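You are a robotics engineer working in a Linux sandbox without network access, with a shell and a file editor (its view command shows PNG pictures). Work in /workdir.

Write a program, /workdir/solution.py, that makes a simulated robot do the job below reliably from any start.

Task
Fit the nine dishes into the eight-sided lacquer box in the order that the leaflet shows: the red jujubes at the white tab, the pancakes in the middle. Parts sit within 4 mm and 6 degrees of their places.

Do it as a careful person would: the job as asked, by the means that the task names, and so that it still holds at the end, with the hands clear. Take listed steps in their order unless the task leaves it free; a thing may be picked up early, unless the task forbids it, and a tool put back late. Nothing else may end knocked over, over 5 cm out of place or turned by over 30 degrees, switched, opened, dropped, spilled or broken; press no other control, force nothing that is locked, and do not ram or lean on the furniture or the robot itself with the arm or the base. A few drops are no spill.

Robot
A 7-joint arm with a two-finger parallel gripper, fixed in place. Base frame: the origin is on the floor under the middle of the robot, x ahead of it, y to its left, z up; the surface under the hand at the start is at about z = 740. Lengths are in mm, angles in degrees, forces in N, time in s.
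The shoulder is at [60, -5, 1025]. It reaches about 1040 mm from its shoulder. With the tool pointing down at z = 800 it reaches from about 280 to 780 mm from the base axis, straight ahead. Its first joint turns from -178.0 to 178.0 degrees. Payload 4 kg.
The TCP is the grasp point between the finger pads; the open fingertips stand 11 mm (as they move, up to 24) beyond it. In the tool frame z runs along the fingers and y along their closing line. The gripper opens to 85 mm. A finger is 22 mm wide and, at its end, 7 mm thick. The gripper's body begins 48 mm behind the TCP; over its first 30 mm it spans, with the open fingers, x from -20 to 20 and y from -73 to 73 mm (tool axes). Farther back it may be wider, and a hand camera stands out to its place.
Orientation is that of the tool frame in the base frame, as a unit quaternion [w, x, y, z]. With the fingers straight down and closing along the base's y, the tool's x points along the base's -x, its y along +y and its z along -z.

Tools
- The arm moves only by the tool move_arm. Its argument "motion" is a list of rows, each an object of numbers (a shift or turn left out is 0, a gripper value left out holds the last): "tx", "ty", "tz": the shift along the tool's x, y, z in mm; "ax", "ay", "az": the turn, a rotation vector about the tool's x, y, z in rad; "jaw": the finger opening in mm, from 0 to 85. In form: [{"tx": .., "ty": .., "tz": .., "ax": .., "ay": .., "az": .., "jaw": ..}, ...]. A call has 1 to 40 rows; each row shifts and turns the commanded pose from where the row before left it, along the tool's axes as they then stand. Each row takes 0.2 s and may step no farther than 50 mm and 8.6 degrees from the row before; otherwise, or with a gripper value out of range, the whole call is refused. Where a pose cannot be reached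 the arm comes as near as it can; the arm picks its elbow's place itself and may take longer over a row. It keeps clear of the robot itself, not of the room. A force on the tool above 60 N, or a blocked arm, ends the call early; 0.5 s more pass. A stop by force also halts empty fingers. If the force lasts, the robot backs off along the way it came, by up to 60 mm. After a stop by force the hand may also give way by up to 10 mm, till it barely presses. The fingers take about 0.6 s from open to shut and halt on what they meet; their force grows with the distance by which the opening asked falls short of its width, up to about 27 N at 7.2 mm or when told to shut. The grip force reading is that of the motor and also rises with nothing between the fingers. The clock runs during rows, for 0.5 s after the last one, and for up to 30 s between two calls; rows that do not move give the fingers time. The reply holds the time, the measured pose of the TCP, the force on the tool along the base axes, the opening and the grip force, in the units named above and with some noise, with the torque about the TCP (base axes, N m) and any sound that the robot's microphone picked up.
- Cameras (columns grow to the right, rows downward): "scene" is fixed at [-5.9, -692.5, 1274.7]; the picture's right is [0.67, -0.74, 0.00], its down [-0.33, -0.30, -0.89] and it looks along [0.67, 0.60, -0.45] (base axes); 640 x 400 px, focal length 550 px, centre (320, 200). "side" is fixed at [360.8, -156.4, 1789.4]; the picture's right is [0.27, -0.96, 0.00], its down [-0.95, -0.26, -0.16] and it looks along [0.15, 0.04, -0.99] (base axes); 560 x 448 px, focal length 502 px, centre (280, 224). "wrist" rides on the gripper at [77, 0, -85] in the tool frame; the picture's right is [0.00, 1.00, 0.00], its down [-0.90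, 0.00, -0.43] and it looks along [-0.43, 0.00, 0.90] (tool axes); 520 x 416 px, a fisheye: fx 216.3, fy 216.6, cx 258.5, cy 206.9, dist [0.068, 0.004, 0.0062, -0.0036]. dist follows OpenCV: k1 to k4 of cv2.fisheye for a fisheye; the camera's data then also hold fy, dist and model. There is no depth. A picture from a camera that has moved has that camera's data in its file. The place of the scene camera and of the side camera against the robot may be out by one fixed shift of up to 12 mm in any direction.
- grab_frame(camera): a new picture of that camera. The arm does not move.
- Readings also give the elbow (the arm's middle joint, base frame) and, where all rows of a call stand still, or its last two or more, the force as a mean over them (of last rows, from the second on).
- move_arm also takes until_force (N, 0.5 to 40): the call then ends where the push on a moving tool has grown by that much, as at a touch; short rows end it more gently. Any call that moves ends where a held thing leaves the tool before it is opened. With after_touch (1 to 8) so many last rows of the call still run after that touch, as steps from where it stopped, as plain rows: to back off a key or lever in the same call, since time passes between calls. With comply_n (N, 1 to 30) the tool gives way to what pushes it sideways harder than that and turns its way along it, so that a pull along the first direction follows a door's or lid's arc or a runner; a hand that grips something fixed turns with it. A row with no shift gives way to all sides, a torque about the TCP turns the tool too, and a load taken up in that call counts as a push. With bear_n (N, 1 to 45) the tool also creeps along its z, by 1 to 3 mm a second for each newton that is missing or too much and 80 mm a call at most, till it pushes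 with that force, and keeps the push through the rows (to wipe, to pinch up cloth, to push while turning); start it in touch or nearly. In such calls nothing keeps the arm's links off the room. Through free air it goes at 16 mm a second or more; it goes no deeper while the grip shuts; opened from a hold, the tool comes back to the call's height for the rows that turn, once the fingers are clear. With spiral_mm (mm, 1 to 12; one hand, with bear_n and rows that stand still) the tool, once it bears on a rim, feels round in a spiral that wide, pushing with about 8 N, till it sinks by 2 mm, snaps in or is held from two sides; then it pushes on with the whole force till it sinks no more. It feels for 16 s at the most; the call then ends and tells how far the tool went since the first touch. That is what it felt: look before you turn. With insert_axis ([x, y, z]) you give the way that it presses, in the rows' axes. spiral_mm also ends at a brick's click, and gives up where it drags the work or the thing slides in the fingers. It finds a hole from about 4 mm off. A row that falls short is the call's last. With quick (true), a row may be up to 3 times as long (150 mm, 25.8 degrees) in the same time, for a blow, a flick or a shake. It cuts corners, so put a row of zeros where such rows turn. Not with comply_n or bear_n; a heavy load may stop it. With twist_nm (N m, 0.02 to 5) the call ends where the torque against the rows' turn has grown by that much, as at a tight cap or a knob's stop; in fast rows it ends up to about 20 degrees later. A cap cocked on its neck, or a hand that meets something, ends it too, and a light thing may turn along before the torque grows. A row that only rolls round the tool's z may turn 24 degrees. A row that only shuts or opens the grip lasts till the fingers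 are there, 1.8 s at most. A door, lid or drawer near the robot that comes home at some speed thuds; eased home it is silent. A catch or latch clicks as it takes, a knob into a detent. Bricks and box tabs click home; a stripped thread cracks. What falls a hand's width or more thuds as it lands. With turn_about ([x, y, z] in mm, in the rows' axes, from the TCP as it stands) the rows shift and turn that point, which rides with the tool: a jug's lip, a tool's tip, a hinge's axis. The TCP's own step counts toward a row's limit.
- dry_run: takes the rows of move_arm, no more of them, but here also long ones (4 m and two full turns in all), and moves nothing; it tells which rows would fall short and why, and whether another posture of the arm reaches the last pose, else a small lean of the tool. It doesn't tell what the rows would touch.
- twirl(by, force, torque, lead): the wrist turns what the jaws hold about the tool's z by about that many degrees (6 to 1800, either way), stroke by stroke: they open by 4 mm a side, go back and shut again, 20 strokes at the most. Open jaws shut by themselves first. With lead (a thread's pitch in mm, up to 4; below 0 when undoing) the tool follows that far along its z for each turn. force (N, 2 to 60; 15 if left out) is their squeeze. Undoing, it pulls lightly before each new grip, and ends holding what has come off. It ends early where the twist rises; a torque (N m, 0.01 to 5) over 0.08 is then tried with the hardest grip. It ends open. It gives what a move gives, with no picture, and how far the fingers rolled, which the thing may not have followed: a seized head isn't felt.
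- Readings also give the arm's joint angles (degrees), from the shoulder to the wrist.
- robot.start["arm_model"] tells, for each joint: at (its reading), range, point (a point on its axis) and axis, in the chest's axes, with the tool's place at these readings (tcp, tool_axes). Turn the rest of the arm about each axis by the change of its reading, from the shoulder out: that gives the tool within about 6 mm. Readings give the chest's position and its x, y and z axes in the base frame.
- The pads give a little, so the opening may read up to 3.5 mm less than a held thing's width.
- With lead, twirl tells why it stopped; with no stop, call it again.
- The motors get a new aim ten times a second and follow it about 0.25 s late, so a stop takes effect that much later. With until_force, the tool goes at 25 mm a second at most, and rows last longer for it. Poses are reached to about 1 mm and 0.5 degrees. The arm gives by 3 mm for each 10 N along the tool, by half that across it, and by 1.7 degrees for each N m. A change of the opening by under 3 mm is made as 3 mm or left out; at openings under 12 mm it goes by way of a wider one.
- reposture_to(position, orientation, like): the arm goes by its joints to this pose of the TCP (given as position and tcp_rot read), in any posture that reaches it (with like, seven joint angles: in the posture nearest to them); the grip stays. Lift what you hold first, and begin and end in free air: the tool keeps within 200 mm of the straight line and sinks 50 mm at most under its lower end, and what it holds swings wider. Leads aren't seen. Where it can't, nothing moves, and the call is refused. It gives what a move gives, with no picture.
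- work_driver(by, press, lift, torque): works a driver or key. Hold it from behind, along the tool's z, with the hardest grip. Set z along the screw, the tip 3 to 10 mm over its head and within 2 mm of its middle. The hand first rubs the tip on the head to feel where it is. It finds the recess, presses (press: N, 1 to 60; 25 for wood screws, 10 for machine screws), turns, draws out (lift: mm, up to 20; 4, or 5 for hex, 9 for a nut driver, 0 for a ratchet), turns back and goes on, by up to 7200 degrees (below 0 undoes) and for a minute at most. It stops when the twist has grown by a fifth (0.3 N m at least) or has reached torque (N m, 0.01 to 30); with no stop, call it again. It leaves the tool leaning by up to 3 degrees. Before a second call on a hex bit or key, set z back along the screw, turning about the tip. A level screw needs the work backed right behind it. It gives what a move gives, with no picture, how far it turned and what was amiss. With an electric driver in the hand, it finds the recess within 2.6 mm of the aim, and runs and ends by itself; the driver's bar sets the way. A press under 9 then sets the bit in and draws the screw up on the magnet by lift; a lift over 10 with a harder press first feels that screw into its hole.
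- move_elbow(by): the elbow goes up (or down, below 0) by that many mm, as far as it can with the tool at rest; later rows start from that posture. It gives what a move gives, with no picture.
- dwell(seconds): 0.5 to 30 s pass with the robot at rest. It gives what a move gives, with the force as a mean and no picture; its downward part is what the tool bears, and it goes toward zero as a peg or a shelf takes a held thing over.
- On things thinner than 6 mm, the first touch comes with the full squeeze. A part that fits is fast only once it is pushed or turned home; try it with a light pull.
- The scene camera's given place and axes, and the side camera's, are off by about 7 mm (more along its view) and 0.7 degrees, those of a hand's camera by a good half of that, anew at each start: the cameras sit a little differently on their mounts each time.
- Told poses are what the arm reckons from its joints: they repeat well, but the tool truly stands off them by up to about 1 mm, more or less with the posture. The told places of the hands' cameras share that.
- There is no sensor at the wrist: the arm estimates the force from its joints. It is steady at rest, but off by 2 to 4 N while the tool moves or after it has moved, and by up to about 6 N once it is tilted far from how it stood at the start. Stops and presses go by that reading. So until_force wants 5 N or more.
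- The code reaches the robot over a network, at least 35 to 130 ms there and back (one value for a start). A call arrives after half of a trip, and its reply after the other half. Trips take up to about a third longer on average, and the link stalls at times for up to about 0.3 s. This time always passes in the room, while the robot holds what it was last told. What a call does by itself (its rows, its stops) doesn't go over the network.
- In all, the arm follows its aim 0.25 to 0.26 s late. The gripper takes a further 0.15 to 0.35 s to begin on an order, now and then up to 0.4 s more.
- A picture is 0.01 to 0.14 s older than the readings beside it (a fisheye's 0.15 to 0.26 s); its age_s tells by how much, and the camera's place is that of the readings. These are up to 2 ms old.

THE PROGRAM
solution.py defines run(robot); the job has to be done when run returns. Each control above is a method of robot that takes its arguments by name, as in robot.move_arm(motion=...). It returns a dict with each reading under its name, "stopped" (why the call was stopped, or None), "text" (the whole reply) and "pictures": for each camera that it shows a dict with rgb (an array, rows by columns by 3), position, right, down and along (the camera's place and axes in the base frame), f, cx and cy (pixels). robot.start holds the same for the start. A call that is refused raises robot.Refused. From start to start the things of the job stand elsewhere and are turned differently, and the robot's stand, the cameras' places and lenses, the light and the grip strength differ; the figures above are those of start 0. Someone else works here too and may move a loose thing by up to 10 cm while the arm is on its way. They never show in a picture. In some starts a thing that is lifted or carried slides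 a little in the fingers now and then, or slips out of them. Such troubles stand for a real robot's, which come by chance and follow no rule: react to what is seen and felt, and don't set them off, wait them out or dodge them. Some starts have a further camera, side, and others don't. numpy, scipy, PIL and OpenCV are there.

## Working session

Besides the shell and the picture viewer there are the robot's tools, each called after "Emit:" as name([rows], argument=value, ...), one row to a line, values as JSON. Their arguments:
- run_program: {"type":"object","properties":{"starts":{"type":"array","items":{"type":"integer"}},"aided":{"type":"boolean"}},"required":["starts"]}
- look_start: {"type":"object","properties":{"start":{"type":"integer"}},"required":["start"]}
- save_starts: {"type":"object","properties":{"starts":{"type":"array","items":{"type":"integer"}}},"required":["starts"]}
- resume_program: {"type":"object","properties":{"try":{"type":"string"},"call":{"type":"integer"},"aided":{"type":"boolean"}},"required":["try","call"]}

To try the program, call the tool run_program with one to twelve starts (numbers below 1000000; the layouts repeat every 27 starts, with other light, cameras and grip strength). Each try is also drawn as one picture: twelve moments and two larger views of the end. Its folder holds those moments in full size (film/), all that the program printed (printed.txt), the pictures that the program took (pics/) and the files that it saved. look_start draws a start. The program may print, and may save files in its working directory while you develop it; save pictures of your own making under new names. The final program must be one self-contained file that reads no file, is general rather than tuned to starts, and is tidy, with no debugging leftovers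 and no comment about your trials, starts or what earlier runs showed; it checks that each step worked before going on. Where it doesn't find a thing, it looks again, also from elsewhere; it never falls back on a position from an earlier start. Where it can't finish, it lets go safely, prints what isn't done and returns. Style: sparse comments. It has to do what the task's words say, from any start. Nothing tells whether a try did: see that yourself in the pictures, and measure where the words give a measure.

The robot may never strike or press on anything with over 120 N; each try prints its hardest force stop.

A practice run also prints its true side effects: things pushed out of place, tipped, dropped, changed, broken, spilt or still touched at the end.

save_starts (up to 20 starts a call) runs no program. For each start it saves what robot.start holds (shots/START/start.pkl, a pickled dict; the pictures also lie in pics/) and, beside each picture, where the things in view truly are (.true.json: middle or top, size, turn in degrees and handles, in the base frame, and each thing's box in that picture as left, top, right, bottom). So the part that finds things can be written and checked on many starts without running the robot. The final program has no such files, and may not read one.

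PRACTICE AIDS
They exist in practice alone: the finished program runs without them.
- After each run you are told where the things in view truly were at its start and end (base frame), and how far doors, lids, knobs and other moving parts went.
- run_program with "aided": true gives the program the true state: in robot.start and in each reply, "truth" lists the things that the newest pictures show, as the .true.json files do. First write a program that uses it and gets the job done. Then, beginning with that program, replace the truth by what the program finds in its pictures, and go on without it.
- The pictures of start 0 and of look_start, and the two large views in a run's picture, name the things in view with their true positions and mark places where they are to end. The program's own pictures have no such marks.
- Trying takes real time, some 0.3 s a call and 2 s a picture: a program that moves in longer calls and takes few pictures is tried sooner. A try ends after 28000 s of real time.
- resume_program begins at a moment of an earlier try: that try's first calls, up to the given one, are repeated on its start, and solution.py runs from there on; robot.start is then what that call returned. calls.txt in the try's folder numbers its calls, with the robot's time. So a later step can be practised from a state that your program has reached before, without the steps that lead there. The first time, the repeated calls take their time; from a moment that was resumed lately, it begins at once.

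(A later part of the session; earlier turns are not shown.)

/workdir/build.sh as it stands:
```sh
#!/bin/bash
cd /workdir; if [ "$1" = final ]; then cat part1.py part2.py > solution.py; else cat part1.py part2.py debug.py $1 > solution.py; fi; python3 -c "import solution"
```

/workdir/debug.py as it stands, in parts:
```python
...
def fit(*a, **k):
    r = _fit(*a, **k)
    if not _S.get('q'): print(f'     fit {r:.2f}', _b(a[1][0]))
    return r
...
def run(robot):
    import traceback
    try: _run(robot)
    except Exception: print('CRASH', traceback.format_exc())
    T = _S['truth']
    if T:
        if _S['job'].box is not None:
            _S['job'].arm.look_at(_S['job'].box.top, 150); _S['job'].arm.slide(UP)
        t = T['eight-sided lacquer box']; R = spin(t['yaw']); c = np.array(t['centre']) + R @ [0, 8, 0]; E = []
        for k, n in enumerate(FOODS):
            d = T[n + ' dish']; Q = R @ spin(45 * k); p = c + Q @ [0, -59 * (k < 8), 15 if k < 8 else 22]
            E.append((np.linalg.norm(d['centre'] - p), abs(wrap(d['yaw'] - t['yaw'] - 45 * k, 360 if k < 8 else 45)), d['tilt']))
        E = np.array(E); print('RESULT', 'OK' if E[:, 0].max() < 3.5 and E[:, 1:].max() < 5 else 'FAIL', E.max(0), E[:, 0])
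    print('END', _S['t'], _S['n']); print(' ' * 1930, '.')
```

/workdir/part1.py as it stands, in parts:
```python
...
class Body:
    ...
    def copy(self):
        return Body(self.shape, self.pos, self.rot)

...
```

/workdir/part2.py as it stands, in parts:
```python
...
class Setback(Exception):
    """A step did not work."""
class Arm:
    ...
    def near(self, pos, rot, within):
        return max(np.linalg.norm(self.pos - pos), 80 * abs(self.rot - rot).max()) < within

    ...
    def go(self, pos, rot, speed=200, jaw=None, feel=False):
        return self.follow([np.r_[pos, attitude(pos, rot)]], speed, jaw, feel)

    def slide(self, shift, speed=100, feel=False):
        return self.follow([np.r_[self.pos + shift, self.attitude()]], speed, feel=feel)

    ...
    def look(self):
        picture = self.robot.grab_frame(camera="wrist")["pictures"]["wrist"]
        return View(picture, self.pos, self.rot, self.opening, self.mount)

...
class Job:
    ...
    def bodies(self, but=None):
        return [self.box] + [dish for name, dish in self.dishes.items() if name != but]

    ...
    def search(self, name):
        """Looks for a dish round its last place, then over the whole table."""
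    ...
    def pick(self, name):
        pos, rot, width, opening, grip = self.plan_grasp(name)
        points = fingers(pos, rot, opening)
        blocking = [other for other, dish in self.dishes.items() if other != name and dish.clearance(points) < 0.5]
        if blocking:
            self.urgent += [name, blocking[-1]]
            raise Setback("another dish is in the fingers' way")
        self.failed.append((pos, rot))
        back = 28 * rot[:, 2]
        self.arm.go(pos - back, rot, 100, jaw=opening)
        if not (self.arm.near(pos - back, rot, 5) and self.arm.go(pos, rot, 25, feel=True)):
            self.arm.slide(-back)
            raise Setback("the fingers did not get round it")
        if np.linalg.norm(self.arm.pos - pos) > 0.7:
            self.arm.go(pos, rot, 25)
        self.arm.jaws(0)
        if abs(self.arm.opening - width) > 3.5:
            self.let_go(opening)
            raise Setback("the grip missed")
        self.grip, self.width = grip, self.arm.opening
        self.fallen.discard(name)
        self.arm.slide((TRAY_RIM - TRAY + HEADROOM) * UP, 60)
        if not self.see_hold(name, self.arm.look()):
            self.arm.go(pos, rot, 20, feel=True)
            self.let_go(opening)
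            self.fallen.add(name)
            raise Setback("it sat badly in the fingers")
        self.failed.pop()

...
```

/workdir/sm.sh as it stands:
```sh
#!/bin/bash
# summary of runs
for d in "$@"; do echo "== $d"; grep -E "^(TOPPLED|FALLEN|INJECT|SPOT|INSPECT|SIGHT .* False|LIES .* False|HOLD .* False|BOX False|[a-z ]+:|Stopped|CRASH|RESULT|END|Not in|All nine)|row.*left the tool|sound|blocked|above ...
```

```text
                                                                                                                                                                                                                                                                                                                                                                                                                                                                                                                                                                                                                                                                                                                                                                                                                                                                                                                                                                                                                                                                                                                                                                                                                                                                                                                                                                                                                                                                                                                                                                                                                                                                                                                                                                                                                                                                                                                                                                                                           .

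start 103: the program ran to its end; ended at 335 s after 223 calls; force stops 0; side effects: none; picture: runs/022_start103/film.png
truly, at the start (base frame, mm): eight-sided lacquer box middle [630.0, 66.0, 753.0], turned -90.0 degrees; jujube dish middle [695.0, -123.0, 760.0], turned -170.0 degrees; chestnut dish middle [673.0, 251.0, 760.0], turned -123.0 degrees; sesame sweet dish middle [537.0, 247.0, 760.0], turned -8.0 degrees; pine nut dish middle [535.0, -123.0, 760.0], turned 70.0 degrees; ginkgo nut dish middle [669.0, 367.0, 760.0], turned -68.0 degrees; persimmon dish middle [534.0, -293.0, 760.0], turned -100.0 degrees; walnut dish middle [714.0, -227.0, 760.0], turned -83.0 degrees; rice puff dish middle [533.0, 363.0, 760.0], turned 82.0 degrees; pancake dish middle [615.0, -208.0, 767.0], turned -80.0 degrees; grey feast tray middle [615.0, -208.0, 746.0], turned -90.0 degrees
truly, at the end (base frame, mm): eight-sided lacquer box middle [631.0, 65.0, 753.0], turned -90.0 degrees; jujube dish middle [579.0, 66.0, 768.0], turned -90.0 degrees; chestnut dish middle [596.0, 24.0, 768.0], turned -45.0 degrees; sesame sweet dish middle [638.0, 6.0, 768.0], turned -1.0 degrees; pine nut dish middle [681.0, 23.0, 768.0], turned 44.0 degrees; ginkgo nut dish middle [698.0, 65.0, 768.0], turned 90.0 degrees; persimmon dish middle [681.0, 107.0, 768.0], turned 134.0 degrees; walnut dish middle [640.0, 124.0, 768.0], turned 179.0 degrees; rice puff dish middle [598.0, 108.0, 768.0], turned -136.0 degrees; pancake dish middle [638.0, 66.0, 775.0], turned -45.0 degrees; platter leaflet middle [872.0, 67.0, 873.0], turned -90.0 degrees; cream feast tray middle [603.0, 307.0, 746.0], turned -88.0 degrees; grey feast tray middle [615.0, -208.0, 746.0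], turned -90.0 degrees
77 d [ 0.6 -0.1  0.1] 0.0 tilt 0.0
     col [4.27, 1.07, 0.1]
LIES jujube True
INSPECT 9
   mv t332 [578.9 121.2 920.   13.3  -0.1  -0.2] err[ 0.2  0.1  0.2 -0.   0.   0. ] F[-0.5 -0.7 -2.1] w85.3 j[ 0 79  0]  
All nine dishes are in the box.
   mv t333 [584.8  58.4 916.    6.4   0.   -0. ] err[-0.7 -0.3 -1.1  0.1  0.1  0. ] F[ 0.7  1.2 -2.5] w85.3 j[ 2 81  1]  
   look 58
   mv t335 [584.1  58.1 915.9   6.4   0.1   0. ] err[0.3 0.1 0.1 0.  0.  0. ] F[ 0.5  1.4 -2.6] w85.3 j[ 2 81  1]  
RESULT OK [1.5 1.  0. ] [1.4 1.5 1.  0.4 0.  0.4 1.  1.5 1.4]
END 334.6 58
                                                                                                                                                                                                                                                                                                                                                                                                                                                                                                                                                                                                                                                                                                                                                                                                                                                                                                                                                                                                                                                                                                                                                                                                                                                                                                                                                                                                                                                                                                                                                                                                                                                                                                                                                                                                                                                                                 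                                                                                                                          .

start 104: the program ran to its end; ended at 355 s after 246 calls; force stops 0; side effects: none; picture: runs/022_start104/film.png
truly, at the start (base frame, mm): eight-sided lacquer box middle [421.0, -495.0, 753.0], turned -136.0 degrees; jujube dish middle [325.0, -668.0, 760.0], turned 155.0 degrees; chestnut dish middle [612.0, -404.0, 760.0], turned -170.0 degrees; sesame sweet dish middle [516.0, -307.0, 760.0], turned -55.0 degrees; pine nut dish middle [194.0, -577.0, 760.0], turned 35.0 degrees; ginkgo nut dish middle [694.0, -322.0, 760.0], turned -115.0 degrees; persimmon dish middle [97.0, -716.0, 760.0], turned -135.0 degrees; walnut dish middle [240.0, -794.0, 760.0], turned -133.0 degrees; rice puff dish middle [598.0, -225.0, 760.0], turned 35.0 degrees; pancake dish middle [211.0, -692.0, 767.0], turned -115.0 degrees; grey feast tray middle [211.0, -692.0, 746.0], turned -125.0 degrees
truly, at the end (base frame, mm): eight-sided lacquer box middle [421.0, -495.0, 753.0], turned -137.0 degrees; jujube dish middle [385.0, -458.0, 768.0], turned -136.0 degrees; chestnut dish middle [368.0, -499.0, 768.0], turned -91.0 degrees; sesame sweet dish middle [384.0, -541.0, 768.0], turned -46.0 degrees; pine nut dish middle [424.0, -560.0, 768.0], turned -1.0 degrees; ginkgo nut dish middle [466.0, -544.0, 768.0], turned 43.0 degrees; persimmon dish middle [485.0, -504.0, 768.0], turned 88.0 degrees; walnut dish middle [470.0, -460.0, 768.0], turned 133.0 degrees; rice puff dish middle [428.0, -441.0, 768.0], turned 178.0 degrees; pancake dish middle [427.0, -501.0, 775.0], turned -92.0 degrees; cream feast tray middle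 [605.0, -315.0, 746.0], turned -135.0 degrees; platter leaflet middle [622.0, -678.0, 873.0], turned -135.0 degrees; grey feast tray middle [211.0, -692.0, 746.0], turned -125.0 degrees
    col [5.22, 0.21, 0.95]
LIES chestnut True
INSPECT 9
   mv t352 [ 445.4 -419.6  920.   -47.5   -0.2   -0.1] err[ 0.6 -0.2  0.1  0.   0.   0. ] F[-1.4  1.6 -0.5] w85.3 j[-13  70  -6]  
All nine dishes are in the box.
   mv t354 [ 393.9 -456.6  916.   -53.8    0.    -0. ] err[-0.2 -0.4 -0.2  0.3  0.   0. ] F[-0.1  1.6 -0.3] w85.3 j[-11  71  -5]  
   look 63
   mv t355 [ 393.7 -457.   916.8  -53.5    0.    -0. ] err[-0.2 -0.2  0.2  0.   0.   0. ] F[-0.1  1.6 -0.3] w85.3 j[-11  71  -5]  
RESULT OK [1.3 1.  0. ] [1.3 0.5 0.7 0.4 0.7 1.2 0.7 1.  0.6]
END 354.7 63
                                                                                                                                                                                                                                                                                                                                                                                                                                                                                                                                                                                                                                                                                                                                                                                                                                                                                                                                                                                                                                                                                                                                                                                                                                                                                                                                                                                                                                                                                                                                                                                                                                                                                                              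                                                                                                                                                                                                                                                                                             .

start 105: the program ran to its end; ended at 337 s after 229 calls; force stops 0; side effects: none; picture: runs/022_start105/film.png
truly, at the start (base frame, mm): eight-sided lacquer box middle [639.0, 8.0, 753.0], turned -98.0 degrees; jujube dish middle [653.0, -188.0, 760.0], turned -162.0 degrees; chestnut dish middle [668.0, 197.0, 760.0], turned -125.0 degrees; sesame sweet dish middle [532.0, 197.0, 760.0], turned -10.0 degrees; pine nut dish middle [494.0, -209.0, 760.0], turned 78.0 degrees; ginkgo nut dish middle [670.0, 341.0, 760.0], turned -32.0 degrees; persimmon dish middle [517.0, -378.0, 760.0], turned -92.0 degrees; walnut dish middle [671.0, -291.0, 760.0], turned -96.0 degrees; rice puff dish middle [532.0, 313.0, 760.0], turned 80.0 degrees; pancake dish middle [585.0, -283.0, 767.0], turned -72.0 degrees; cream feast tray middle [600.0, 255.0, 746.0], turned -90.0 degrees
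truly, at the end (base frame, mm): eight-sided lacquer box middle [639.0, 8.0, 753.0], turned -98.0 degrees; jujube dish middle [588.0, 16.0, 768.0], turned -98.0 degrees; chestnut dish middle [599.0, -28.0, 768.0], turned -54.0 degrees; sesame sweet dish middle [639.0, -51.0, 768.0], turned -9.0 degrees; pine nut dish middle [682.0, -40.0, 768.0], turned 36.0 degrees; ginkgo nut dish middle [706.0, -2.0, 768.0], turned 81.0 degrees; persimmon dish middle [695.0, 42.0, 768.0], turned 127.0 degrees; walnut dish middle [656.0, 66.0, 768.0], turned 171.0 degrees; rice puff dish middle [611.0, 54.0, 768.0], turned -143.0 degrees; pancake dish middle [647.0, 7.0, 775.0], turned -54.0 degrees; platter leaflet middle [875.0, 24.0, 873.0], turned -90.0 degrees; cream feast tray middle [600.0, 255.0, 746.0], turned -90.0 degrees; grey feast tray middle [585.0, -283.0, 746.0], turned -82.0 degrees
1  0.   0.2] 0.4 tilt 0.0
     col [4.88, 0.6, 0.69]
LIES persimmon True
INSPECT 9
   mv t334 [592.1  71.3 920.    7.5   0.1  -0.1] err[-0.1 -0.3 -0.2  0.   0.  -0.1] F[ 1.1 -0.2 -0.5] w85.2 j[ 2 78  1]  
All nine dishes are in the box.
   mv t336 [591.7   7.9 916.    0.9   0.   -0. ] err[-0.   0.6  0.7  0.3  0.  -0.1] F[ 1.1 -0.8 -1. ] w85.2 j[ 3 80  2]  
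   look 62
   mv t337 [591.7   8.5 917.7   1.1   0.   -0.1] err[ 0.  -0.1 -0.2  0.   0.   0. ] F[ 0.  -0.4 -2. ] w85.2 j[ 3 80  2]  
RESULT OK [1.1 1.  0. ] [1.  1.  0.6 0.5 0.9 1.  1.1 0.4 0.1]
END 336.9 62
                                                                                                                                                                                                                                                                                                                                                                                                                                                                                                                                                                                                                                                                                                                                                                                                                                                                                                                                                                                                                                                                                                                                                                                                                                                                                                                                                                                                                                                                                                                                                                                                                                                                                                                                                                                                                                                                                                                                                                                                           .

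start 106: the program ran to its end; ended at 341 s after 233 calls; force stops 0; side effects: none; picture: runs/022_start106/film.png
truly, at the start (base frame, mm): eight-sided lacquer box middle [602.0, -1.0, 753.0], turned -97.0 degrees; jujube dish middle [653.0, -201.0, 760.0], turned -165.0 degrees; chestnut dish middle [668.0, 197.0, 760.0], turned -125.0 degrees; sesame sweet dish middle [532.0, 197.0, 760.0], turned -10.0 degrees; pine nut dish middle [494.0, -216.0, 760.0], turned 75.0 degrees; ginkgo nut dish middle [668.0, 313.0, 760.0], turned -70.0 degrees; persimmon dish middle [510.0, -385.0, 760.0], turned -95.0 degrees; walnut dish middle [679.0, -309.0, 760.0], turned -78.0 degrees; rice puff dish middle [532.0, 313.0, 760.0], turned 80.0 degrees; pancake dish middle [582.0, -293.0, 767.0], turned -75.0 degrees; cream feast tray middle [600.0, 255.0, 746.0], turned -90.0 degrees; platter leaflet middle [870.0, 44.0, 873.0], turned -92.0 degrees
truly, at the end (base frame, mm): eight-sided lacquer box middle [603.0, -1.0, 753.0], turned -97.0 degrees; jujube dish middle [552.0, 6.0, 768.0], turned -97.0 degrees; chestnut dish middle [563.0, -38.0, 768.0], turned -52.0 degrees; sesame sweet dish middle [603.0, -60.0, 768.0], turned -7.0 degrees; pine nut dish middle [647.0, -48.0, 768.0], turned 38.0 degrees; ginkgo nut dish middle [669.0, -9.0, 768.0], turned 83.0 degrees; persimmon dish middle [658.0, 34.0, 768.0], turned 128.0 degrees; walnut dish middle [619.0, 57.0, 768.0], turned 173.0 degrees; rice puff dish middle [575.0, 45.0, 768.0], turned -142.0 degrees; pancake dish middle [610.0, -1.0, 775.0], turned -52.0 degrees; cream feast tray middle [600.0, 255.0, 746.0], turned -90.0 degrees; platter leaflet middle [870.0, 44.0, 873.0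], turned -92.0 degrees; grey feast tray middle [582.0, -293.0, 746.0], turned -85.0 degrees
3  0.1] 0.2 tilt 0.0
     col [4.92, 0.41, -0.19]
LIES rice puff True
INSPECT 9
   mv t338 [556.7  62.3 920.    7.1  -0.2  -0. ] err[-0.4 -0.8  0.1 -0.   0.  -0.1] F[ 0.8  1.7 -1.1] w85.1 j[-27  86 -14]  
All nine dishes are in the box.
   mv t340 [556.4  -1.4 916.   -0.2   0.   -0. ] err[-0.5  0.5 -1.2 -0.1  0.1 -0.3] F[ 1.6  0.6 -0.2] w85.1 j[-25  88 -13]  
   look 64
   mv t341 [555.9  -0.9 915.8  -0.2   0.1  -0.3] err[0.2 0.1 0.4 0.  0.  0. ] F[ 1.3  0.9 -0.1] w85.1 j[-25  87 -13]  
RESULT OK [1.5 0.  0. ] [0.9 1.5 0.9 0.5 0.5 0.7 1.  0.6 1.4]
END 341.0 64
                                                                                                                                                                                                                                                                                                                                                                                                                                                                                                                                                                                                                                                                                                                                                                                                                                                                                                                                                                                                                                                                                                                                                                                                                                                                                                                                                                                                                                                                                                                                                                                                                                                                                                                                                                                                            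                                                                                                                                                                                               .

start 107: the program ran to its end; ended at 327 s after 220 calls; force stops 0; side effects: none; picture: runs/022_start107/film.png
truly, at the start (base frame, mm): eight-sided lacquer box middle [611.0, -10.0, 753.0], turned -94.0 degrees; jujube dish middle [666.0, -200.0, 760.0], turned -163.0 degrees; chestnut dish middle [670.0, 194.0, 760.0], turned -126.0 degrees; sesame sweet dish middle [534.0, 197.0, 760.0], turned -11.0 degrees; pine nut dish middle [507.0, -219.0, 760.0], turned 77.0 degrees; ginkgo nut dish middle [673.0, 310.0, 760.0], turned -71.0 degrees; persimmon dish middle [528.0, -388.0, 760.0], turned -93.0 degrees; walnut dish middle [694.0, -385.0, 760.0], turned -91.0 degrees; rice puff dish middle [537.0, 313.0, 760.0], turned 79.0 degrees; pancake dish middle [597.0, -294.0, 767.0], turned -73.0 degrees; cream feast tray middle [603.0, 253.0, 746.0], turned -91.0 degrees; platter leaflet middle [870.0, 10.0, 873.0], turned -90.0 degrees
truly, at the end (base frame, mm): eight-sided lacquer box middle [611.0, -10.0, 753.0], turned -94.0 degrees; jujube dish middle [560.0, -6.0, 768.0], turned -94.0 degrees; chestnut dish middle [574.0, -50.0, 768.0], turned -49.0 degrees; sesame sweet dish middle [614.0, -70.0, 768.0], turned -5.0 degrees; pine nut dish middle [657.0, -56.0, 768.0], turned 40.0 degrees; ginkgo nut dish middle [678.0, -15.0, 768.0], turned 86.0 degrees; persimmon dish middle [664.0, 28.0, 768.0], turned 131.0 degrees; walnut dish middle [624.0, 48.0, 768.0], turned 176.0 degrees; rice puff dish middle [582.0, 34.0, 768.0],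 turned -139.0 degrees; pancake dish middle [619.0, -12.0, 775.0], turned -50.0 degrees; platter leaflet middle [870.0, 10.0, 873.0], turned -90.0 degrees; cream feast tray middle [603.0, 253.0, 746.0], turned -91.0 degrees; grey feast tray middle [597.0, -294.0, 746.0], turned -83.0 degrees
0.8  0.2] 0.0 tilt 0.0
     col [4.97, -0.36, 0.92]
LIES ginkgo nut True
INSPECT 9
   mv t324 [566.2  53.4 920.    5.8  -0.1   0.1] err[-0.3 -0.2 -0.2 -0.   0.   0. ] F[ 1.6  0.5 -1.4] w85.3 j[-2 84 -1]  
All nine dishes are in the box.
   mv t326 [564.   -9.7 916.   -1.1   0.   -0. ] err[ 0.4 -0.2 -0.2  0.3  0.1 -0. ] F[ 3.2  0.5 -1.8] w85.3 j[ 0 86  1]  
   look 58
   mv t327 [564.4  -9.9 916.8  -0.8   0.1  -0. ] err[ 0.   0.2  0.  -0.   0.   0. ] F[ 1.4  0.  -0.8] w85.3 j[ 0 86  1]  
RESULT OK [1.7 1.  0. ] [0.5 0.9 1.  1.1 0.4 0.5 1.  1.7 1.4]
END 327.1 58
                                                                                                                                                                                                                                                                                                                                                                                                                                                                                                                                                                                                                                                                                                                                                                                                                                                                                                                                                                                                                                                                                                                                                                                                                                                                                                                                                                                                                                                                                                                                                                                                    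                                                                                                                                                                                                                                                                                                                                                                                                       .

start 108: the program ran to its end; ended at 387 s after 253 calls; force stops 0; side effects: none; picture: runs/022_start108/film.png
truly, at the start (base frame, mm): eight-sided lacquer box middle [630.0, -43.0, 753.0], turned -90.0 degrees; jujube dish middle [690.0, -238.0, 760.0], turned -169.0 degrees; chestnut dish middle [672.0, 139.0, 760.0], turned -128.0 degrees; sesame sweet dish middle [536.0, 146.0, 760.0], turned -13.0 degrees; pine nut dish middle [530.0, -242.0, 760.0], turned 71.0 degrees; ginkgo nut dish middle [709.0, 231.0, 760.0], turned -92.0 degrees; persimmon dish middle [534.0, -411.0, 760.0], turned -99.0 degrees; walnut dish middle [668.0, -421.0, 760.0], turned -142.0 degrees; rice puff dish middle [542.0, 262.0, 760.0], turned 77.0 degrees; pancake dish middle [612.0, -325.0, 767.0], turned -79.0 degrees; platter leaflet middle [872.0, -50.0, 873.0], turned -89.0 degrees; grey feast tray middle [612.0, -325.0, 746.0], turned -89.0 degrees; cream feast tray middle [607.0, 200.0, 746.0], turned -93.0 degrees
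truly, at the end (base frame, mm): eight-sided lacquer box middle [631.0, -43.0, 753.0], turned -90.0 degrees; jujube dish middle [580.0, -43.0, 768.0], turned -90.0 degrees; chestnut dish middle [597.0, -85.0, 768.0], turned -45.0 degrees; sesame sweet dish middle [639.0, -102.0, 768.0], turned 0.0 degrees; pine nut dish middle [681.0, -85.0, 768.0], turned 45.0 degrees; ginkgo nut dish middle [699.0, -42.0, 768.0], turned 90.0 degrees; persimmon dish middle [681.0, -1.0, 768.0], turned 135.0 degrees; walnut dish middle [640.0, 17.0, 768.0], turned 180.0 degrees; rice puff dish middle [598.0, 0.0, 768.0], turned -135.0 degrees; pancake dish middle [639.0, -42.0, 775.0], turned -45.0 degrees; platter leaflet middle [872.0, -50.0, 873.0], turned -89.0 degrees; cream feast tray middle [607.0, 200.0, 746.0], turned -93.0 degrees; grey feast tray middle [612.0, -325.0, 746.0], turned -89.0 degrees
.1 -0.1  0. ] 0.1 tilt 0.0
     col [5.34, 0.06, 0.07]
LIES pancake True
INSPECT 9
   mv t384 [590.7  24.3 920.    2.7  -0.1  -0. ] err[ 0.2  0.2  0.3 -0.   0.  -0.1] F[ 1.3  0.5 -0.8] w85.3 j[-4 79 -2]  
All nine dishes are in the box.
   mv t385 [585.  -38.1 916.   -4.2   0.   -0. ] err[-0.6 -0.1 -0.3 -0.1 -0.1  0.1] F[-0.2  0.8 -1.2] w85.3 j[-2 81 -1]  
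   look 69
   mv t387 [584.4 -38.2 916.7  -4.2  -0.1   0.1] err[ 0.2 -0.1  0.3  0.  -0.1  0. ] F[-0.3  0.  -0.5] w85.3 j[-2 81 -1]  
RESULT OK [1.5 0.  0. ] [0.  0.4 0.  0.4 1.4 0.4 1.4 1.5 1. ]
END 386.6 69
                                                                                                                                                                                                                                                                                                                                                                                                                                                                                                                                                                                                                                                                                                                                                                                                                                                                                                                                                                                                                                                                                                                                                                                                                                                                                                                                                                                                                                                                                                                                                                                                                                                                                                                                                                                                                                                                                                                                                                                                           .

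start 109: the program ran to its end; ended at 346 s after 242 calls; force stops 0; side effects: none; picture: runs/022_start109/film.png
truly, at the start (base frame, mm): eight-sided lacquer box middle [626.0, 117.0, 753.0], turned -89.0 degrees; jujube dish middle [660.0, -66.0, 760.0], turned -167.0 degrees; chestnut dish middle [668.0, 297.0, 760.0], turned -125.0 degrees; sesame sweet dish middle [532.0, 297.0, 760.0], turned -10.0 degrees; pine nut dish middle [501.0, -76.0, 760.0], turned 73.0 degrees; ginkgo nut dish middle [685.0, 429.0, 760.0], turned 6.0 degrees; persimmon dish middle [511.0, -246.0, 760.0], turned -97.0 degrees; walnut dish middle [677.0, -264.0, 760.0], turned -101.0 degrees; rice puff dish middle [532.0, 413.0, 760.0], turned 80.0 degrees; pancake dish middle [586.0, -156.0, 767.0], turned -77.0 degrees; grey feast tray middle [586.0, -156.0, 746.0], turned -87.0 degrees
truly, at the end (base frame, mm): eight-sided lacquer box middle [625.0, 116.0, 753.0], turned -89.0 degrees; jujube dish middle [574.0, 115.0, 768.0], turned -89.0 degrees; chestnut dish middle [593.0, 73.0, 768.0], turned -44.0 degrees; sesame sweet dish middle [634.0, 57.0, 768.0], turned 1.0 degrees; pine nut dish middle [676.0, 75.0, 768.0], turned 46.0 degrees; ginkgo nut dish middle [693.0, 117.0, 768.0], turned 91.0 degrees; persimmon dish middle [675.0, 159.0, 768.0], turned 136.0 degrees; walnut dish middle [633.0, 176.0, 768.0], turned -179.0 degrees; rice puff dish middle [592.0, 158.0, 768.0], turned -135.0 degrees; pancake dish middle [634.0, 116.0, 775.0], turned -44.0 degrees; platter leaflet middle [874.0, 79.0, 873.0], turned -89.0 degrees; cream feast tray middle [600.0, 355.0, 746.0], turned -90.0 degrees; grey feast tray middle [586.0, -156.0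, 746.0], turned -87.0 degrees
0.   0.8 -0.2] 0.0 tilt 0.0
     col [4.19, 0.09, 0.03]
LIES sesame sweet True
INSPECT 9
   mv t343 [567.4 166.1 920.   18.3   0.1  -0.1] err[0.3 0.  0.1 0.  0.  0. ] F[ 1.7  1.  -3. ] w85.0 j[-5 79 -2]  
All nine dishes are in the box.
   mv t345 [579.7 103.9 916.   11.3   0.   -0. ] err[-0.5  0.5 -0.2  0.1  0.   0. ] F[ 0.5  1.7 -0.8] w85.0 j[-3 80 -1]  
   look 63
   mv t346 [579.2 104.4 916.8  11.4   0.   -0. ] err[ 0.7 -0.6  0.1  0.   0.   0. ] F[ 0.7  1.9 -2. ] w85.0 j[-3 80 -1]  
RESULT OK [1.7 1.  0. ] [0.1 1.2 0.2 0.6 1.  1.1 1.3 1.7 1. ]
END 345.8 63
                                                                                                                                                                                                                                                                                                                                                                                                                                                                                                                                                                                                                                                                                                                                                                                                                                                                                                                                                                                                                                                                                                                                                                                                                                                                                                                                                                                                                                                                                                                                                                                                                                                                                                                                                                                                                                                                          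                                                                                                                                 .

start 110: the program ran to its end; ended at 608 s after 369 calls; force stops 0; side effects: none; picture: runs/022_start110/film.png
truly, at the start (base frame, mm): eight-sided lacquer box middle [448.0, -510.0, 753.0], turned -140.0 degrees; jujube dish middle [333.0, -708.0, 760.0], turned 135.0 degrees; chestnut dish middle [621.0, -410.0, 760.0], turned -168.0 degrees; sesame sweet dish middle [523.0, -316.0, 760.0], turned -53.0 degrees; pine nut dish middle [241.0, -578.0, 760.0], turned 15.0 degrees; ginkgo nut dish middle [740.0, -343.0, 760.0], turned 168.0 degrees; persimmon dish middle [102.0, -676.0, 760.0], turned -155.0 degrees; walnut dish middle [194.0, -807.0, 760.0], turned -130.0 degrees; rice puff dish middle [603.0, -232.0, 760.0], turned 37.0 degrees; pancake dish middle [217.0, -692.0, 767.0], turned -135.0 degrees
truly, at the end (base frame, mm): eight-sided lacquer box middle [448.0, -511.0, 753.0], turned -140.0 degrees; jujube dish middle [415.0, -472.0, 768.0], turned -140.0 degrees; chestnut dish middle [394.0, -511.0, 768.0], turned -95.0 degrees; sesame sweet dish middle [408.0, -555.0, 768.0], turned -51.0 degrees; pine nut dish middle [447.0, -576.0, 768.0], turned -5.0 degrees; ginkgo nut dish middle [490.0, -563.0, 768.0], turned 39.0 degrees; persimmon dish middle [511.0, -524.0, 768.0], turned 85.0 degrees; walnut dish middle [499.0, -480.0, 768.0], turned 129.0 degrees; rice puff dish middle [459.0, -459.0, 768.0], turned 174.0 degrees; pancake dish middle [453.0, -517.0, 775.0], turned -140.0 degrees; platter leaflet middle [622.0, -678.0, 873.0], turned -135.0 degrees; cream feast tray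 middle [612.0, -321.0, 746.0], turned -133.0 degrees; grey feast tray middle [217.0, -692.0, 746.0], turned -145.0 degrees
.2] 0.4 tilt 0.0
     col [4.35, 0.42, 0.38]
LIES walnut True
INSPECT 9
   mv t605 [ 472.  -435.4  920.   -46.7    0.1   -0. ] err[ 0.1 -0.6  0.4 -0.   0.   0. ] F[ 0.3  0.2 -0.9] w85.2 j[ 6 62  3]  
All nine dishes are in the box.
   mv t607 [ 420.5 -474.1  916.   -52.7    0.    -0. ] err[-0.5 -0.  -0.1  0.   0.1  0.1] F[ 0.9 -0.5  1.4] w85.2 j[ 7 63  4]  
   look 103
   mv t608 [ 420.  -474.1  916.9  -52.7    0.1    0.1] err[0.1 0.3 0.2 0.  0.  0. ] F[ 1.1 -0.6  1. ] w85.2 j[ 7 63  4]  
RESULT OK [2. 1. 0.] [0.2 1.1 0.1 1.  1.3 2.  1.  1.  0.2]
END 608.3 103
                                                                                                                                                                                                                                                                                                                                                                                                                                                                                                                                                                                                                                                                                                                                                                                                                                                                                                                                                                                                                                                                                                                                                                                                                                                                                                                                                                                                                                                                                                                                                                                                                                                                                                                                                                             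                                                                                                                                                                                                                              .

start 111: the program ran to its end; ended at 392 s after 259 calls; force stops 0; side effects: none; picture: runs/022_start111/film.png
truly, at the start (base frame, mm): eight-sided lacquer box middle [629.0, 113.0, 753.0], turned -88.0 degrees; jujube dish middle [681.0, -64.0, 760.0], turned -168.0 degrees; chestnut dish middle [668.0, 297.0, 760.0], turned -125.0 degrees; sesame sweet dish middle [532.0, 297.0, 760.0], turned -10.0 degrees; pine nut dish middle [521.0, -70.0, 760.0], turned 72.0 degrees; ginkgo nut dish middle [683.0, 417.0, 760.0], turned -150.0 degrees; persimmon dish middle [528.0, -240.0, 760.0], turned -98.0 degrees; walnut dish middle [714.0, -258.0, 760.0], turned -107.0 degrees; rice puff dish middle [532.0, 413.0, 760.0], turned 80.0 degrees; pancake dish middle [605.0, -152.0, 767.0], turned -78.0 degrees; cream feast tray middle [600.0, 355.0, 746.0], turned -90.0 degrees
truly, at the end (base frame, mm): eight-sided lacquer box middle [629.0, 114.0, 753.0], turned -88.0 degrees; jujube dish middle [578.0, 112.0, 768.0], turned -88.0 degrees; chestnut dish middle [596.0, 71.0, 768.0], turned -44.0 degrees; sesame sweet dish middle [638.0, 55.0, 768.0], turned 1.0 degrees; pine nut dish middle [680.0, 73.0, 768.0], turned 46.0 degrees; ginkgo nut dish middle [697.0, 115.0, 768.0], turned 92.0 degrees; persimmon dish middle [679.0, 156.0, 768.0], turned 136.0 degrees; walnut dish middle [637.0, 173.0, 768.0], turned -178.0 degrees; rice puff dish middle [595.0, 155.0, 768.0], turned -134.0 degrees; pancake dish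 middle [637.0, 114.0, 775.0], turned -44.0 degrees; platter leaflet middle [871.0, 78.0, 873.0], turned -91.0 degrees; cream feast tray middle [600.0, 355.0, 746.0], turned -90.0 degrees; grey feast tray middle [605.0, -152.0, 746.0], turned -88.0 degrees
 0.4 -0. ] 0.2 tilt 0.0
     col [4.91, 0.42, -0.16]
LIES rice puff True
INSPECT 9
   mv t389 [571.4 166.1 920.   17.8  -0.2  -0.1] err[-0.3 -0.1  0.9 -0.   0.   0. ] F[ 1.9  0.2 -0.9] w85.1 j[ 7 78  3]  
All nine dishes are in the box.
   mv t391 [582.6 104.1 916.   11.3   0.   -0. ] err[ 0.8  0.1 -0.2 -0.  -0.   0.1] F[ 0.8 -0.4  0.7] w85.1 j[ 9 79  4]  
   look 69
   mv t392 [583.4 104.2 916.8  11.3  -0.    0.1] err[ 0.   0.   0.1 -0.  -0.1 -0. ] F[ 0.7 -0.3  0.5] w85.1 j[ 9 79  4]  
RESULT OK [2.3 1.  0. ] [0.2 0.8 1.1 1.1 1.7 2.3 2.1 1.3 0.3]
END 392.1 69
                                                                                                                                                                                                                                                                                                                                                                                                                                                                                                                                                                                                                                                                                                                                                                                                                                                                                                                                                                                                                                                                                                                                                                                                                                                                                                                                                                                                                                                                                                                                                                                                                                        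                                                                                                                                                                                                                                                                                                                                                                   .
```

```bash
cd /workdir && W=130 ./sm.sh runs/022_* | grep -vE "^(RESULT|END|All nine|INSPECT 9)"
```

```text
== runs/022_start100
   mv t49 [550.    8.3 836.1  91.2   0.6  -0. ] err[  84.9 -148.5  -17.7  -50.3   -0.3    0. ] F[ 0.8 -0.8 -0.5] w0.0 j[ 2 71 56] 
jujube: it slipped out
FALLEN jujube 14 8 s 0.73 [ 662.4 -154.5  764.5] y-155 t9 true ([664.0, -154.0, 765.0], -155.0, 11)
ginkgo nut: the fingers did not get round it
SIGHT ginkgo nut False [688.9 338.2 743.8] y-70.1 t0.0
   mv t335 [566.4  51.5 834.6  45.5   0.2  -0.2] err[ -40.3  140.2  -17.3 -115.3   -0.     0.5] F[ 1.   0.4 -2.2] w0.0 j[ 12  93 -
rice puff: it slipped out
FALLEN rice puff 64 7 s 0.89 [514.6 231.1 760. ] y83 t1 true ([515.0, 231.0, 760.0], 82.0, 0)
   mv t396 [ 596.7 -273.9  835.9  -32.4   -0.1   -0.1] err[-0.3 -0.3 -0.7  0.   0.   0. ] F[ 0.  -1.1 -0.9] w48.0 j[-3 68 -7]  sto
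pancake: it slipped out
FALLEN pancake 76 5 s 0.90 [ 593.6 -265.5  767.3] y17 t1 true ([594.0, -266.0, 767.0], -73.0, 0)
== runs/022_start101
jujube: the grip missed
SIGHT jujube False [ 654.8 -128.2  744.2] y-166.8 t0.0
== runs/022_start102
SIGHT sesame sweet False [530.9 247.3 743.6] y-9.9 t0.3
== runs/022_start103
== runs/022_start104
SPOT [  41.3 -584.5  744. ] y-133.4 t0.0
== runs/022_start105
== runs/022_start106
SIGHT chestnut False [668.5 197.9 743.7] y-125.1 t0.9
== runs/022_start107
== runs/022_start108
chestnut: the fingers did not get round it
SIGHT chestnut False [672.1 138.9 744.6] y-127.9 t0.0
SPOT [ 402.5 -266.   744. ] y-142.2 t0.0
== runs/022_start109
SPOT [397.5 373.9 744. ] y6.1 t0.0
== runs/022_start110
jujube: the fingers did not get round it
SIGHT jujube False [ 332.7 -710.1  743. ] y135.0 t0.0
SPOT [ 125.3 -514.9  744. ] y138.8 t0.0
   mv t168 [ 394.2 -510.8  834.9  -95.1   -0.7    0. ] err[108.5  27.7  -5.3 -39.2   0.3  -0.1] F[ 1.5 -0.3  1. ] w37.2 j[ 26  52 
chestnut: it slipped out
FALLEN chestnut 30 6 s 0.77 [ 546.8 -448.9  767.4] y-114 t50 true ([546.0, -448.0, 767.0], -101.0, 51)
SPOT [ 387.5 -264.8  756.8] y-105.5 t38.0
FALLEN chestnut 37 9 s 0.89 [ 386.7 -267.   755.8] y-100 t0 true ([386.0, -267.0, 756.0], -100.0, 0)
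SPOT [ 387.4 -264.8  744. ] y168.3 t0.0
SPOT [  97.7 -512.3  744. ] y-129.7 t0.0
   mv t456 [  96.2 -514.   813.4   50.4   -0.3   -0.1] err[ 0.4  0.2 -0.3  0.   0.   0. ] F[-0.5  0.9 -0.4] w45.2 j[-23  90 119]  
walnut: it slipped out
FALLEN walnut 75 6 s 0.91 [ 125.1 -536.6  756.1] y-132 t1 true ([125.0, -536.0, 756.0], -132.0, 0)
   mv t560 [ 454.6 -517.8  858.1  -50.8    0.    -0.1] err[-84.4 -69.2   3.2  -6.5  -0.3   0.1] F[ 0.7  0.4 -1.6] w0.0 j[ 7 46  8]
pancake: it slipped out
FALLEN pancake 92 4 s 0.90 [ 330.7 -642.4  772.6] y35 t12 true ([330.0, -642.0, 772.0], -146.0, 12)
== runs/022_start111
jujube: the grip missed
SIGHT jujube False [680.1 -63.3 743.6] y-168.1 t0.0
SPOT [393.5 413.1 744. ] y-149.8 t0.0
```

```bash
cd /workdir && for s in 101 108 110; do echo == $s; grep -E -B9 -A3 "grip missed|did not get round" runs/022_start$s/printed.txt | grep -vE "^     (fit|col)" | cut -c1-170; grep -E "^SIGHT (jujube|chestnut)" runs/022_start$s/printed.txt; done
```

```text
== 101
SIGHT jujube True [ 654.8 -128.2  744.2] y-166.8 t0.0
  plan jujube [ 654.8 -128.2  781.1] [13.2 -0.   0. ] tw 25 open 74
   mv t42 [ 654.8 -128.2  809.1   13.2   -0.     0. ] err[ 0.2  0.3  0.3 -0.4  0.2 -0.1] F[ 0. -1. -1.] w74.5 j[-32  66   7]  
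   mv t43 [ 654.8 -128.2  781.1   13.2   -0.     0. ] err[ 1.2 -0.5  2.8  0.2 -0.9 -0.3] F[0.4 0.5 3.9] w74.9 j[-31  68   6] feel 
   mv t45 [ 654.8 -128.2  781.1   13.2   -0.     0. ] err[ 1.5 -0.1  3.  -0.4 -0.3 -0. ] F[-0.2  0.4  8.7] w75.3 j[-31  67   6]  
   jaws 0 0.0 22.6
   jaws 74 74.5 0.0
   mv t50 [ 654.2 -127.6  828.8   13.2    0.5    0.3] err[-0.1 -0.7 -0.4  0.   0.   0. ] F[-0.3  0.6  0.8] w74.5 j[-34  65   8]  
jujube: the grip missed
  plan jujube [ 654.8 -128.2  781.1] [-166.8   -0.     0. ] tw 155 open 74
   mv t52 [ 654.1 -128.3  840.    13.2    0.5    0.3] err[0.2 0.3 0.1 0.  0.  0. ] F[ 0.  -0.8  0. ] w74.5 j[-34  64   8]  
   mv t57 [ 638.8  -60.   871.1 -166.8   -0.     0. ] err[ 0.2  0.1  0.9 -0.1 -0.1  0.1] F[ 0.7 -0.4 -0.4] w74.5 j[   9   71 -156]  
SIGHT jujube True [ 654.8 -128.2  744.2] y-166.8 t0.0
SIGHT jujube False [ 654.8 -128.2  744.2] y-166.8 t0.0
SIGHT jujube True [ 659.5 -213.2  743. ] y-169.4 t0.0
SIGHT chestnut True [668.1 247.3 745.4] y-125.4 t0.0
== 108
SIGHT chestnut True [672.1 138.9 744.6] y-127.9 t0.0
  plan chestnut [672.1 138.9 781.4] [-127.9    0.    -0. ] tw 141 open 74
   mv t76 [ 672.1  138.9  809.4 -127.9    0.    -0. ] err[ 0.1 -0.7  0.3  0.1 -0.   0. ] F[1.1 0.  1. ] w73.9 j[  25   62 -127]  
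   mv t78 [ 672.1  138.9  781.4 -127.9    0.    -0. ] err[ 1.1 -0.1  9.5  0.2  0.2  0.2] F[-1.3 -0.5  1.4] w73.9 j[  25   62 -127] feel stopped in row 6: the force on the
   mv t80 [ 673.2  138.8  818.9 -127.7    0.2    0.2] err[-1.   0.5  0.2 -0.1 -0.2 -0.2] F[ 0.2 -0.2 -1.8] w73.9 j[  25   62 -127]  
chestnut: the fingers did not get round it
  plan chestnut [672.1 138.9 781.4] [52.1  0.  -0. ] tw 39 open 74
   mv t81 [ 672.2  139.3  840.  -127.8    0.    -0. ] err[-0.6 -0.2 -0.2 -0.   0.   0. ] F[ 0.4  0.5 -1.7] w73.9 j[  26   60 -128]  
   mv t87 [616.9 181.9 871.4  52.1   0.   -0. ] err[ 0.3  0.9 -0.1 -0.3  0.  -0.4] F[-0.1 -1.5 -1.1] w73.9 j[-16  70  25]  
SIGHT jujube True [ 691.  -237.4  745.5] y-168.9 t0.0
SIGHT chestnut True [672.1 138.9 744.6] y-127.9 t0.0
SIGHT chestnut False [672.1 138.9 744.6] y-127.9 t0.0
SIGHT chestnut True [632.6 193.3 744.8] y-128.5 t0.0
== 110
SIGHT jujube True [ 332.7 -710.1  743. ] y135.0 t0.0
  plan jujube [ 331.1 -708.5  779.6] [-45.   -7.1  -7.1] tw 24 open 74
   mv t60 [ 327.7 -705.   807.2  -45.    -7.1   -7.1] err[ 0.3  0.6  0.2 -0.2 -0.1  0. ] F[ 0.5 -0.2  0.3] w74.0 j[ 4 30 28]  
   mv t62 [ 331.1 -708.5  779.6  -45.    -7.1   -7.1] err[-0.6 -1.4 13.9  0.1 -0.7  0.5] F[ 1.1 -0.1  0.4] w74.4 j[ 4 29 28] feel stopped in row 6: the force on the tool 
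   mv t63 [ 327.1 -706.5  821.1  -44.8   -7.8   -6.6] err[-0.6 -0.1 -0.3 -0.   0.2 -0.1] F[ 1.  -0.6 -0.5] w74.4 j[ 4 30 28]  
jujube: the fingers did not get round it
  plan jujube [ 331.1 -708.5  779.6] [-225.    -7.1   -7.1] tw 156 open 74
   mv t64 [ 326.5 -706.6  840.   -44.8   -7.6   -6.7] err[ 0.1  0.4 -0.6  0.   0.   0. ] F[ 0.8 -0.3  0.4] w74.0 j[ 4 28 28]  
   mv t70 [ 372.6 -651.   868.6 -225.    -7.1   -7.1] err[ 0.3 -0.6  0.4  0.1 -0.1 -0.3] F[ 0.7  1.3 -0.5] w74.4 j[  31   43 -146]  
SIGHT jujube True [ 332.7 -710.1  743. ] y135.0 t0.0
SIGHT jujube False [ 332.7 -710.1  743. ] y135.0 t0.0
SIGHT jujube True [ 276.3 -730.9  745.1] y138.7 t0.0
SIGHT jujube True [ 126.3 -515.7  740.2] y138.4 t0.0
SIGHT chestnut True [ 622.  -409.8  744.7] y-168.2 t0.0
SIGHT chestnut True [ 539.3 -456.3  755.5] y-116.8 t51.1
SIGHT chestnut True [ 386.3 -267.2  740.3] y-100.0 t0.0
```

```bash
cd /workdir && python3 - <<'EOF'
import glob,re,numpy as np
E=[]
for f in sorted(glob.glob('runs/01[5-9]*/printed.txt')+glob.glob('runs/02*/printed.txt')):
    L=open(f).read().split('\n')
    for i,l in enumerate(L):
        if l.startswith('SIGHT') and ' True ' in l and L[i+1].startswith('  plan') and i+3<len(L) and 'feel' in L[i+3] and 'stopped' not in L[i+3]:
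            e=np.array(re.search(r'err\[(.*?)\]',L[i+3]).group(1).split(),float)
            E.append((np.linalg.norm(e[:3]),e[2],abs(e[3:]).max(),f,L[i+3][:150]))
a=np.array([e[:3] for e in E]); print(len(a),np.percentile(a,[1,50,90,99,100],axis=0))
for e in sorted(E,reverse=True)[:8]: print(e[3][5:18],e[4])
EOF
```

```text
437 [[ 0.1528635  -1.164       0.        ]
 [ 0.678233   -0.2         0.2       ]
 [ 1.11803399  0.3         0.4       ]
 [ 1.50317966  0.7         0.5       ]
 [ 3.40147027  3.3         0.9       ]]
019_start19/p    mv t276 [658.   34.9 794.2 -27.9  -1.9  -8.8] err[ 0.2  0.8  3.3 -0.1 -0.2 -0.1] F[-2.6 -0.5  6.2] w62.9 j[-14  82 -47] feel 
022_start101/    mv t43 [ 654.8 -128.2  781.1   13.2   -0.     0. ] err[ 1.2 -0.5  2.8  0.2 -0.9 -0.3] F[0.4 0.5 3.9] w74.9 j[-31  68   6] feel 
019_start1/pr    mv t362 [396.9 375.1 777.5   7.1  -0.    0. ] err[-0.3 -0.9 -1.3  0.  -0.3  0.1] F[0.7 0.3 0.1] w74.0 j[-12  93 -52] feel 
015_start9/pr    mv t162 [700.5 362.4 781.9  86.6   4.9  -2.3] err[-0.7  0.8 -1.2 -0.1  0.2 -0.1] F[ 1.1 -1.6  0.3] w73.9 j[10 28 62] feel 
016_start47/p    mv t197 [ 505.1 -308.2  781.4   83.2   -0.    -0. ] err[-0.1  1.3 -0.8 -0.2  0.   0.2] F[ 1.  -0.2  1.8] w74.1 j[ 13  86 128] feel 
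015_start4/pr    mv t169 [ 765.5 -278.4  781.4  -37.5   -7.    -9.2] err[-0.   0.4 -1.4  0.4 -0.  -0.1] F[-0.6  0.1  0.1] w74.0 j[  2  36 -18] feel 
019_start4/pr    mv t370 [ 331.2 -706.3  780.8   53.3  -12.     9. ] err[ 1.1  0.9 -0.3 -0.  -0.2  0.2] F[ 0.4 -2.  -0.6] w74.0 j[-18  24 110] feel 
016_start47/p    mv t265 [ 531.5  362.5  781.1 -100.     0.    -0. ] err[ 0.3  0.3 -1.3  0.2  0.1  0.2] F[-1.  -1.9  1. ] w74.1 j[  59   73 -103] feel 
```

```bash
cd /workdir && python3 - <<'EOF'
p2=open('part2.py').read()
def rep(s,a,b):
    assert s.count(a)==1,(s.count(a),a); return s.replace(a,b)
p2=rep(p2,'''        if not (self.arm.near(pos - back, rot, 5) and self.arm.go(pos, rot, 25, feel=True)):
            self.arm.slide(-back)
''','''        if fit([self.arm.look()], [self.dishes[name].copy()], self.bodies(but=name), [1] * 6, (2, 1.5)) < 0.25:
            raise Setback("it has been moved")
        if not (self.arm.near(pos - back, rot, 5) and self.arm.go(pos, rot, 25, feel=True)
                and self.arm.near(pos, rot, 2.5)):
            self.arm.slide(-back)
''')
open('part2.py','w').write(p2)
d=open('debug.py').read()
d=rep(d,"print(' ' * 1930, '.')","print('\\n' * 1930, '.')")
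open('debug2.py','w').write(d)
EOF
./build.sh
```

```text
(no output)
```

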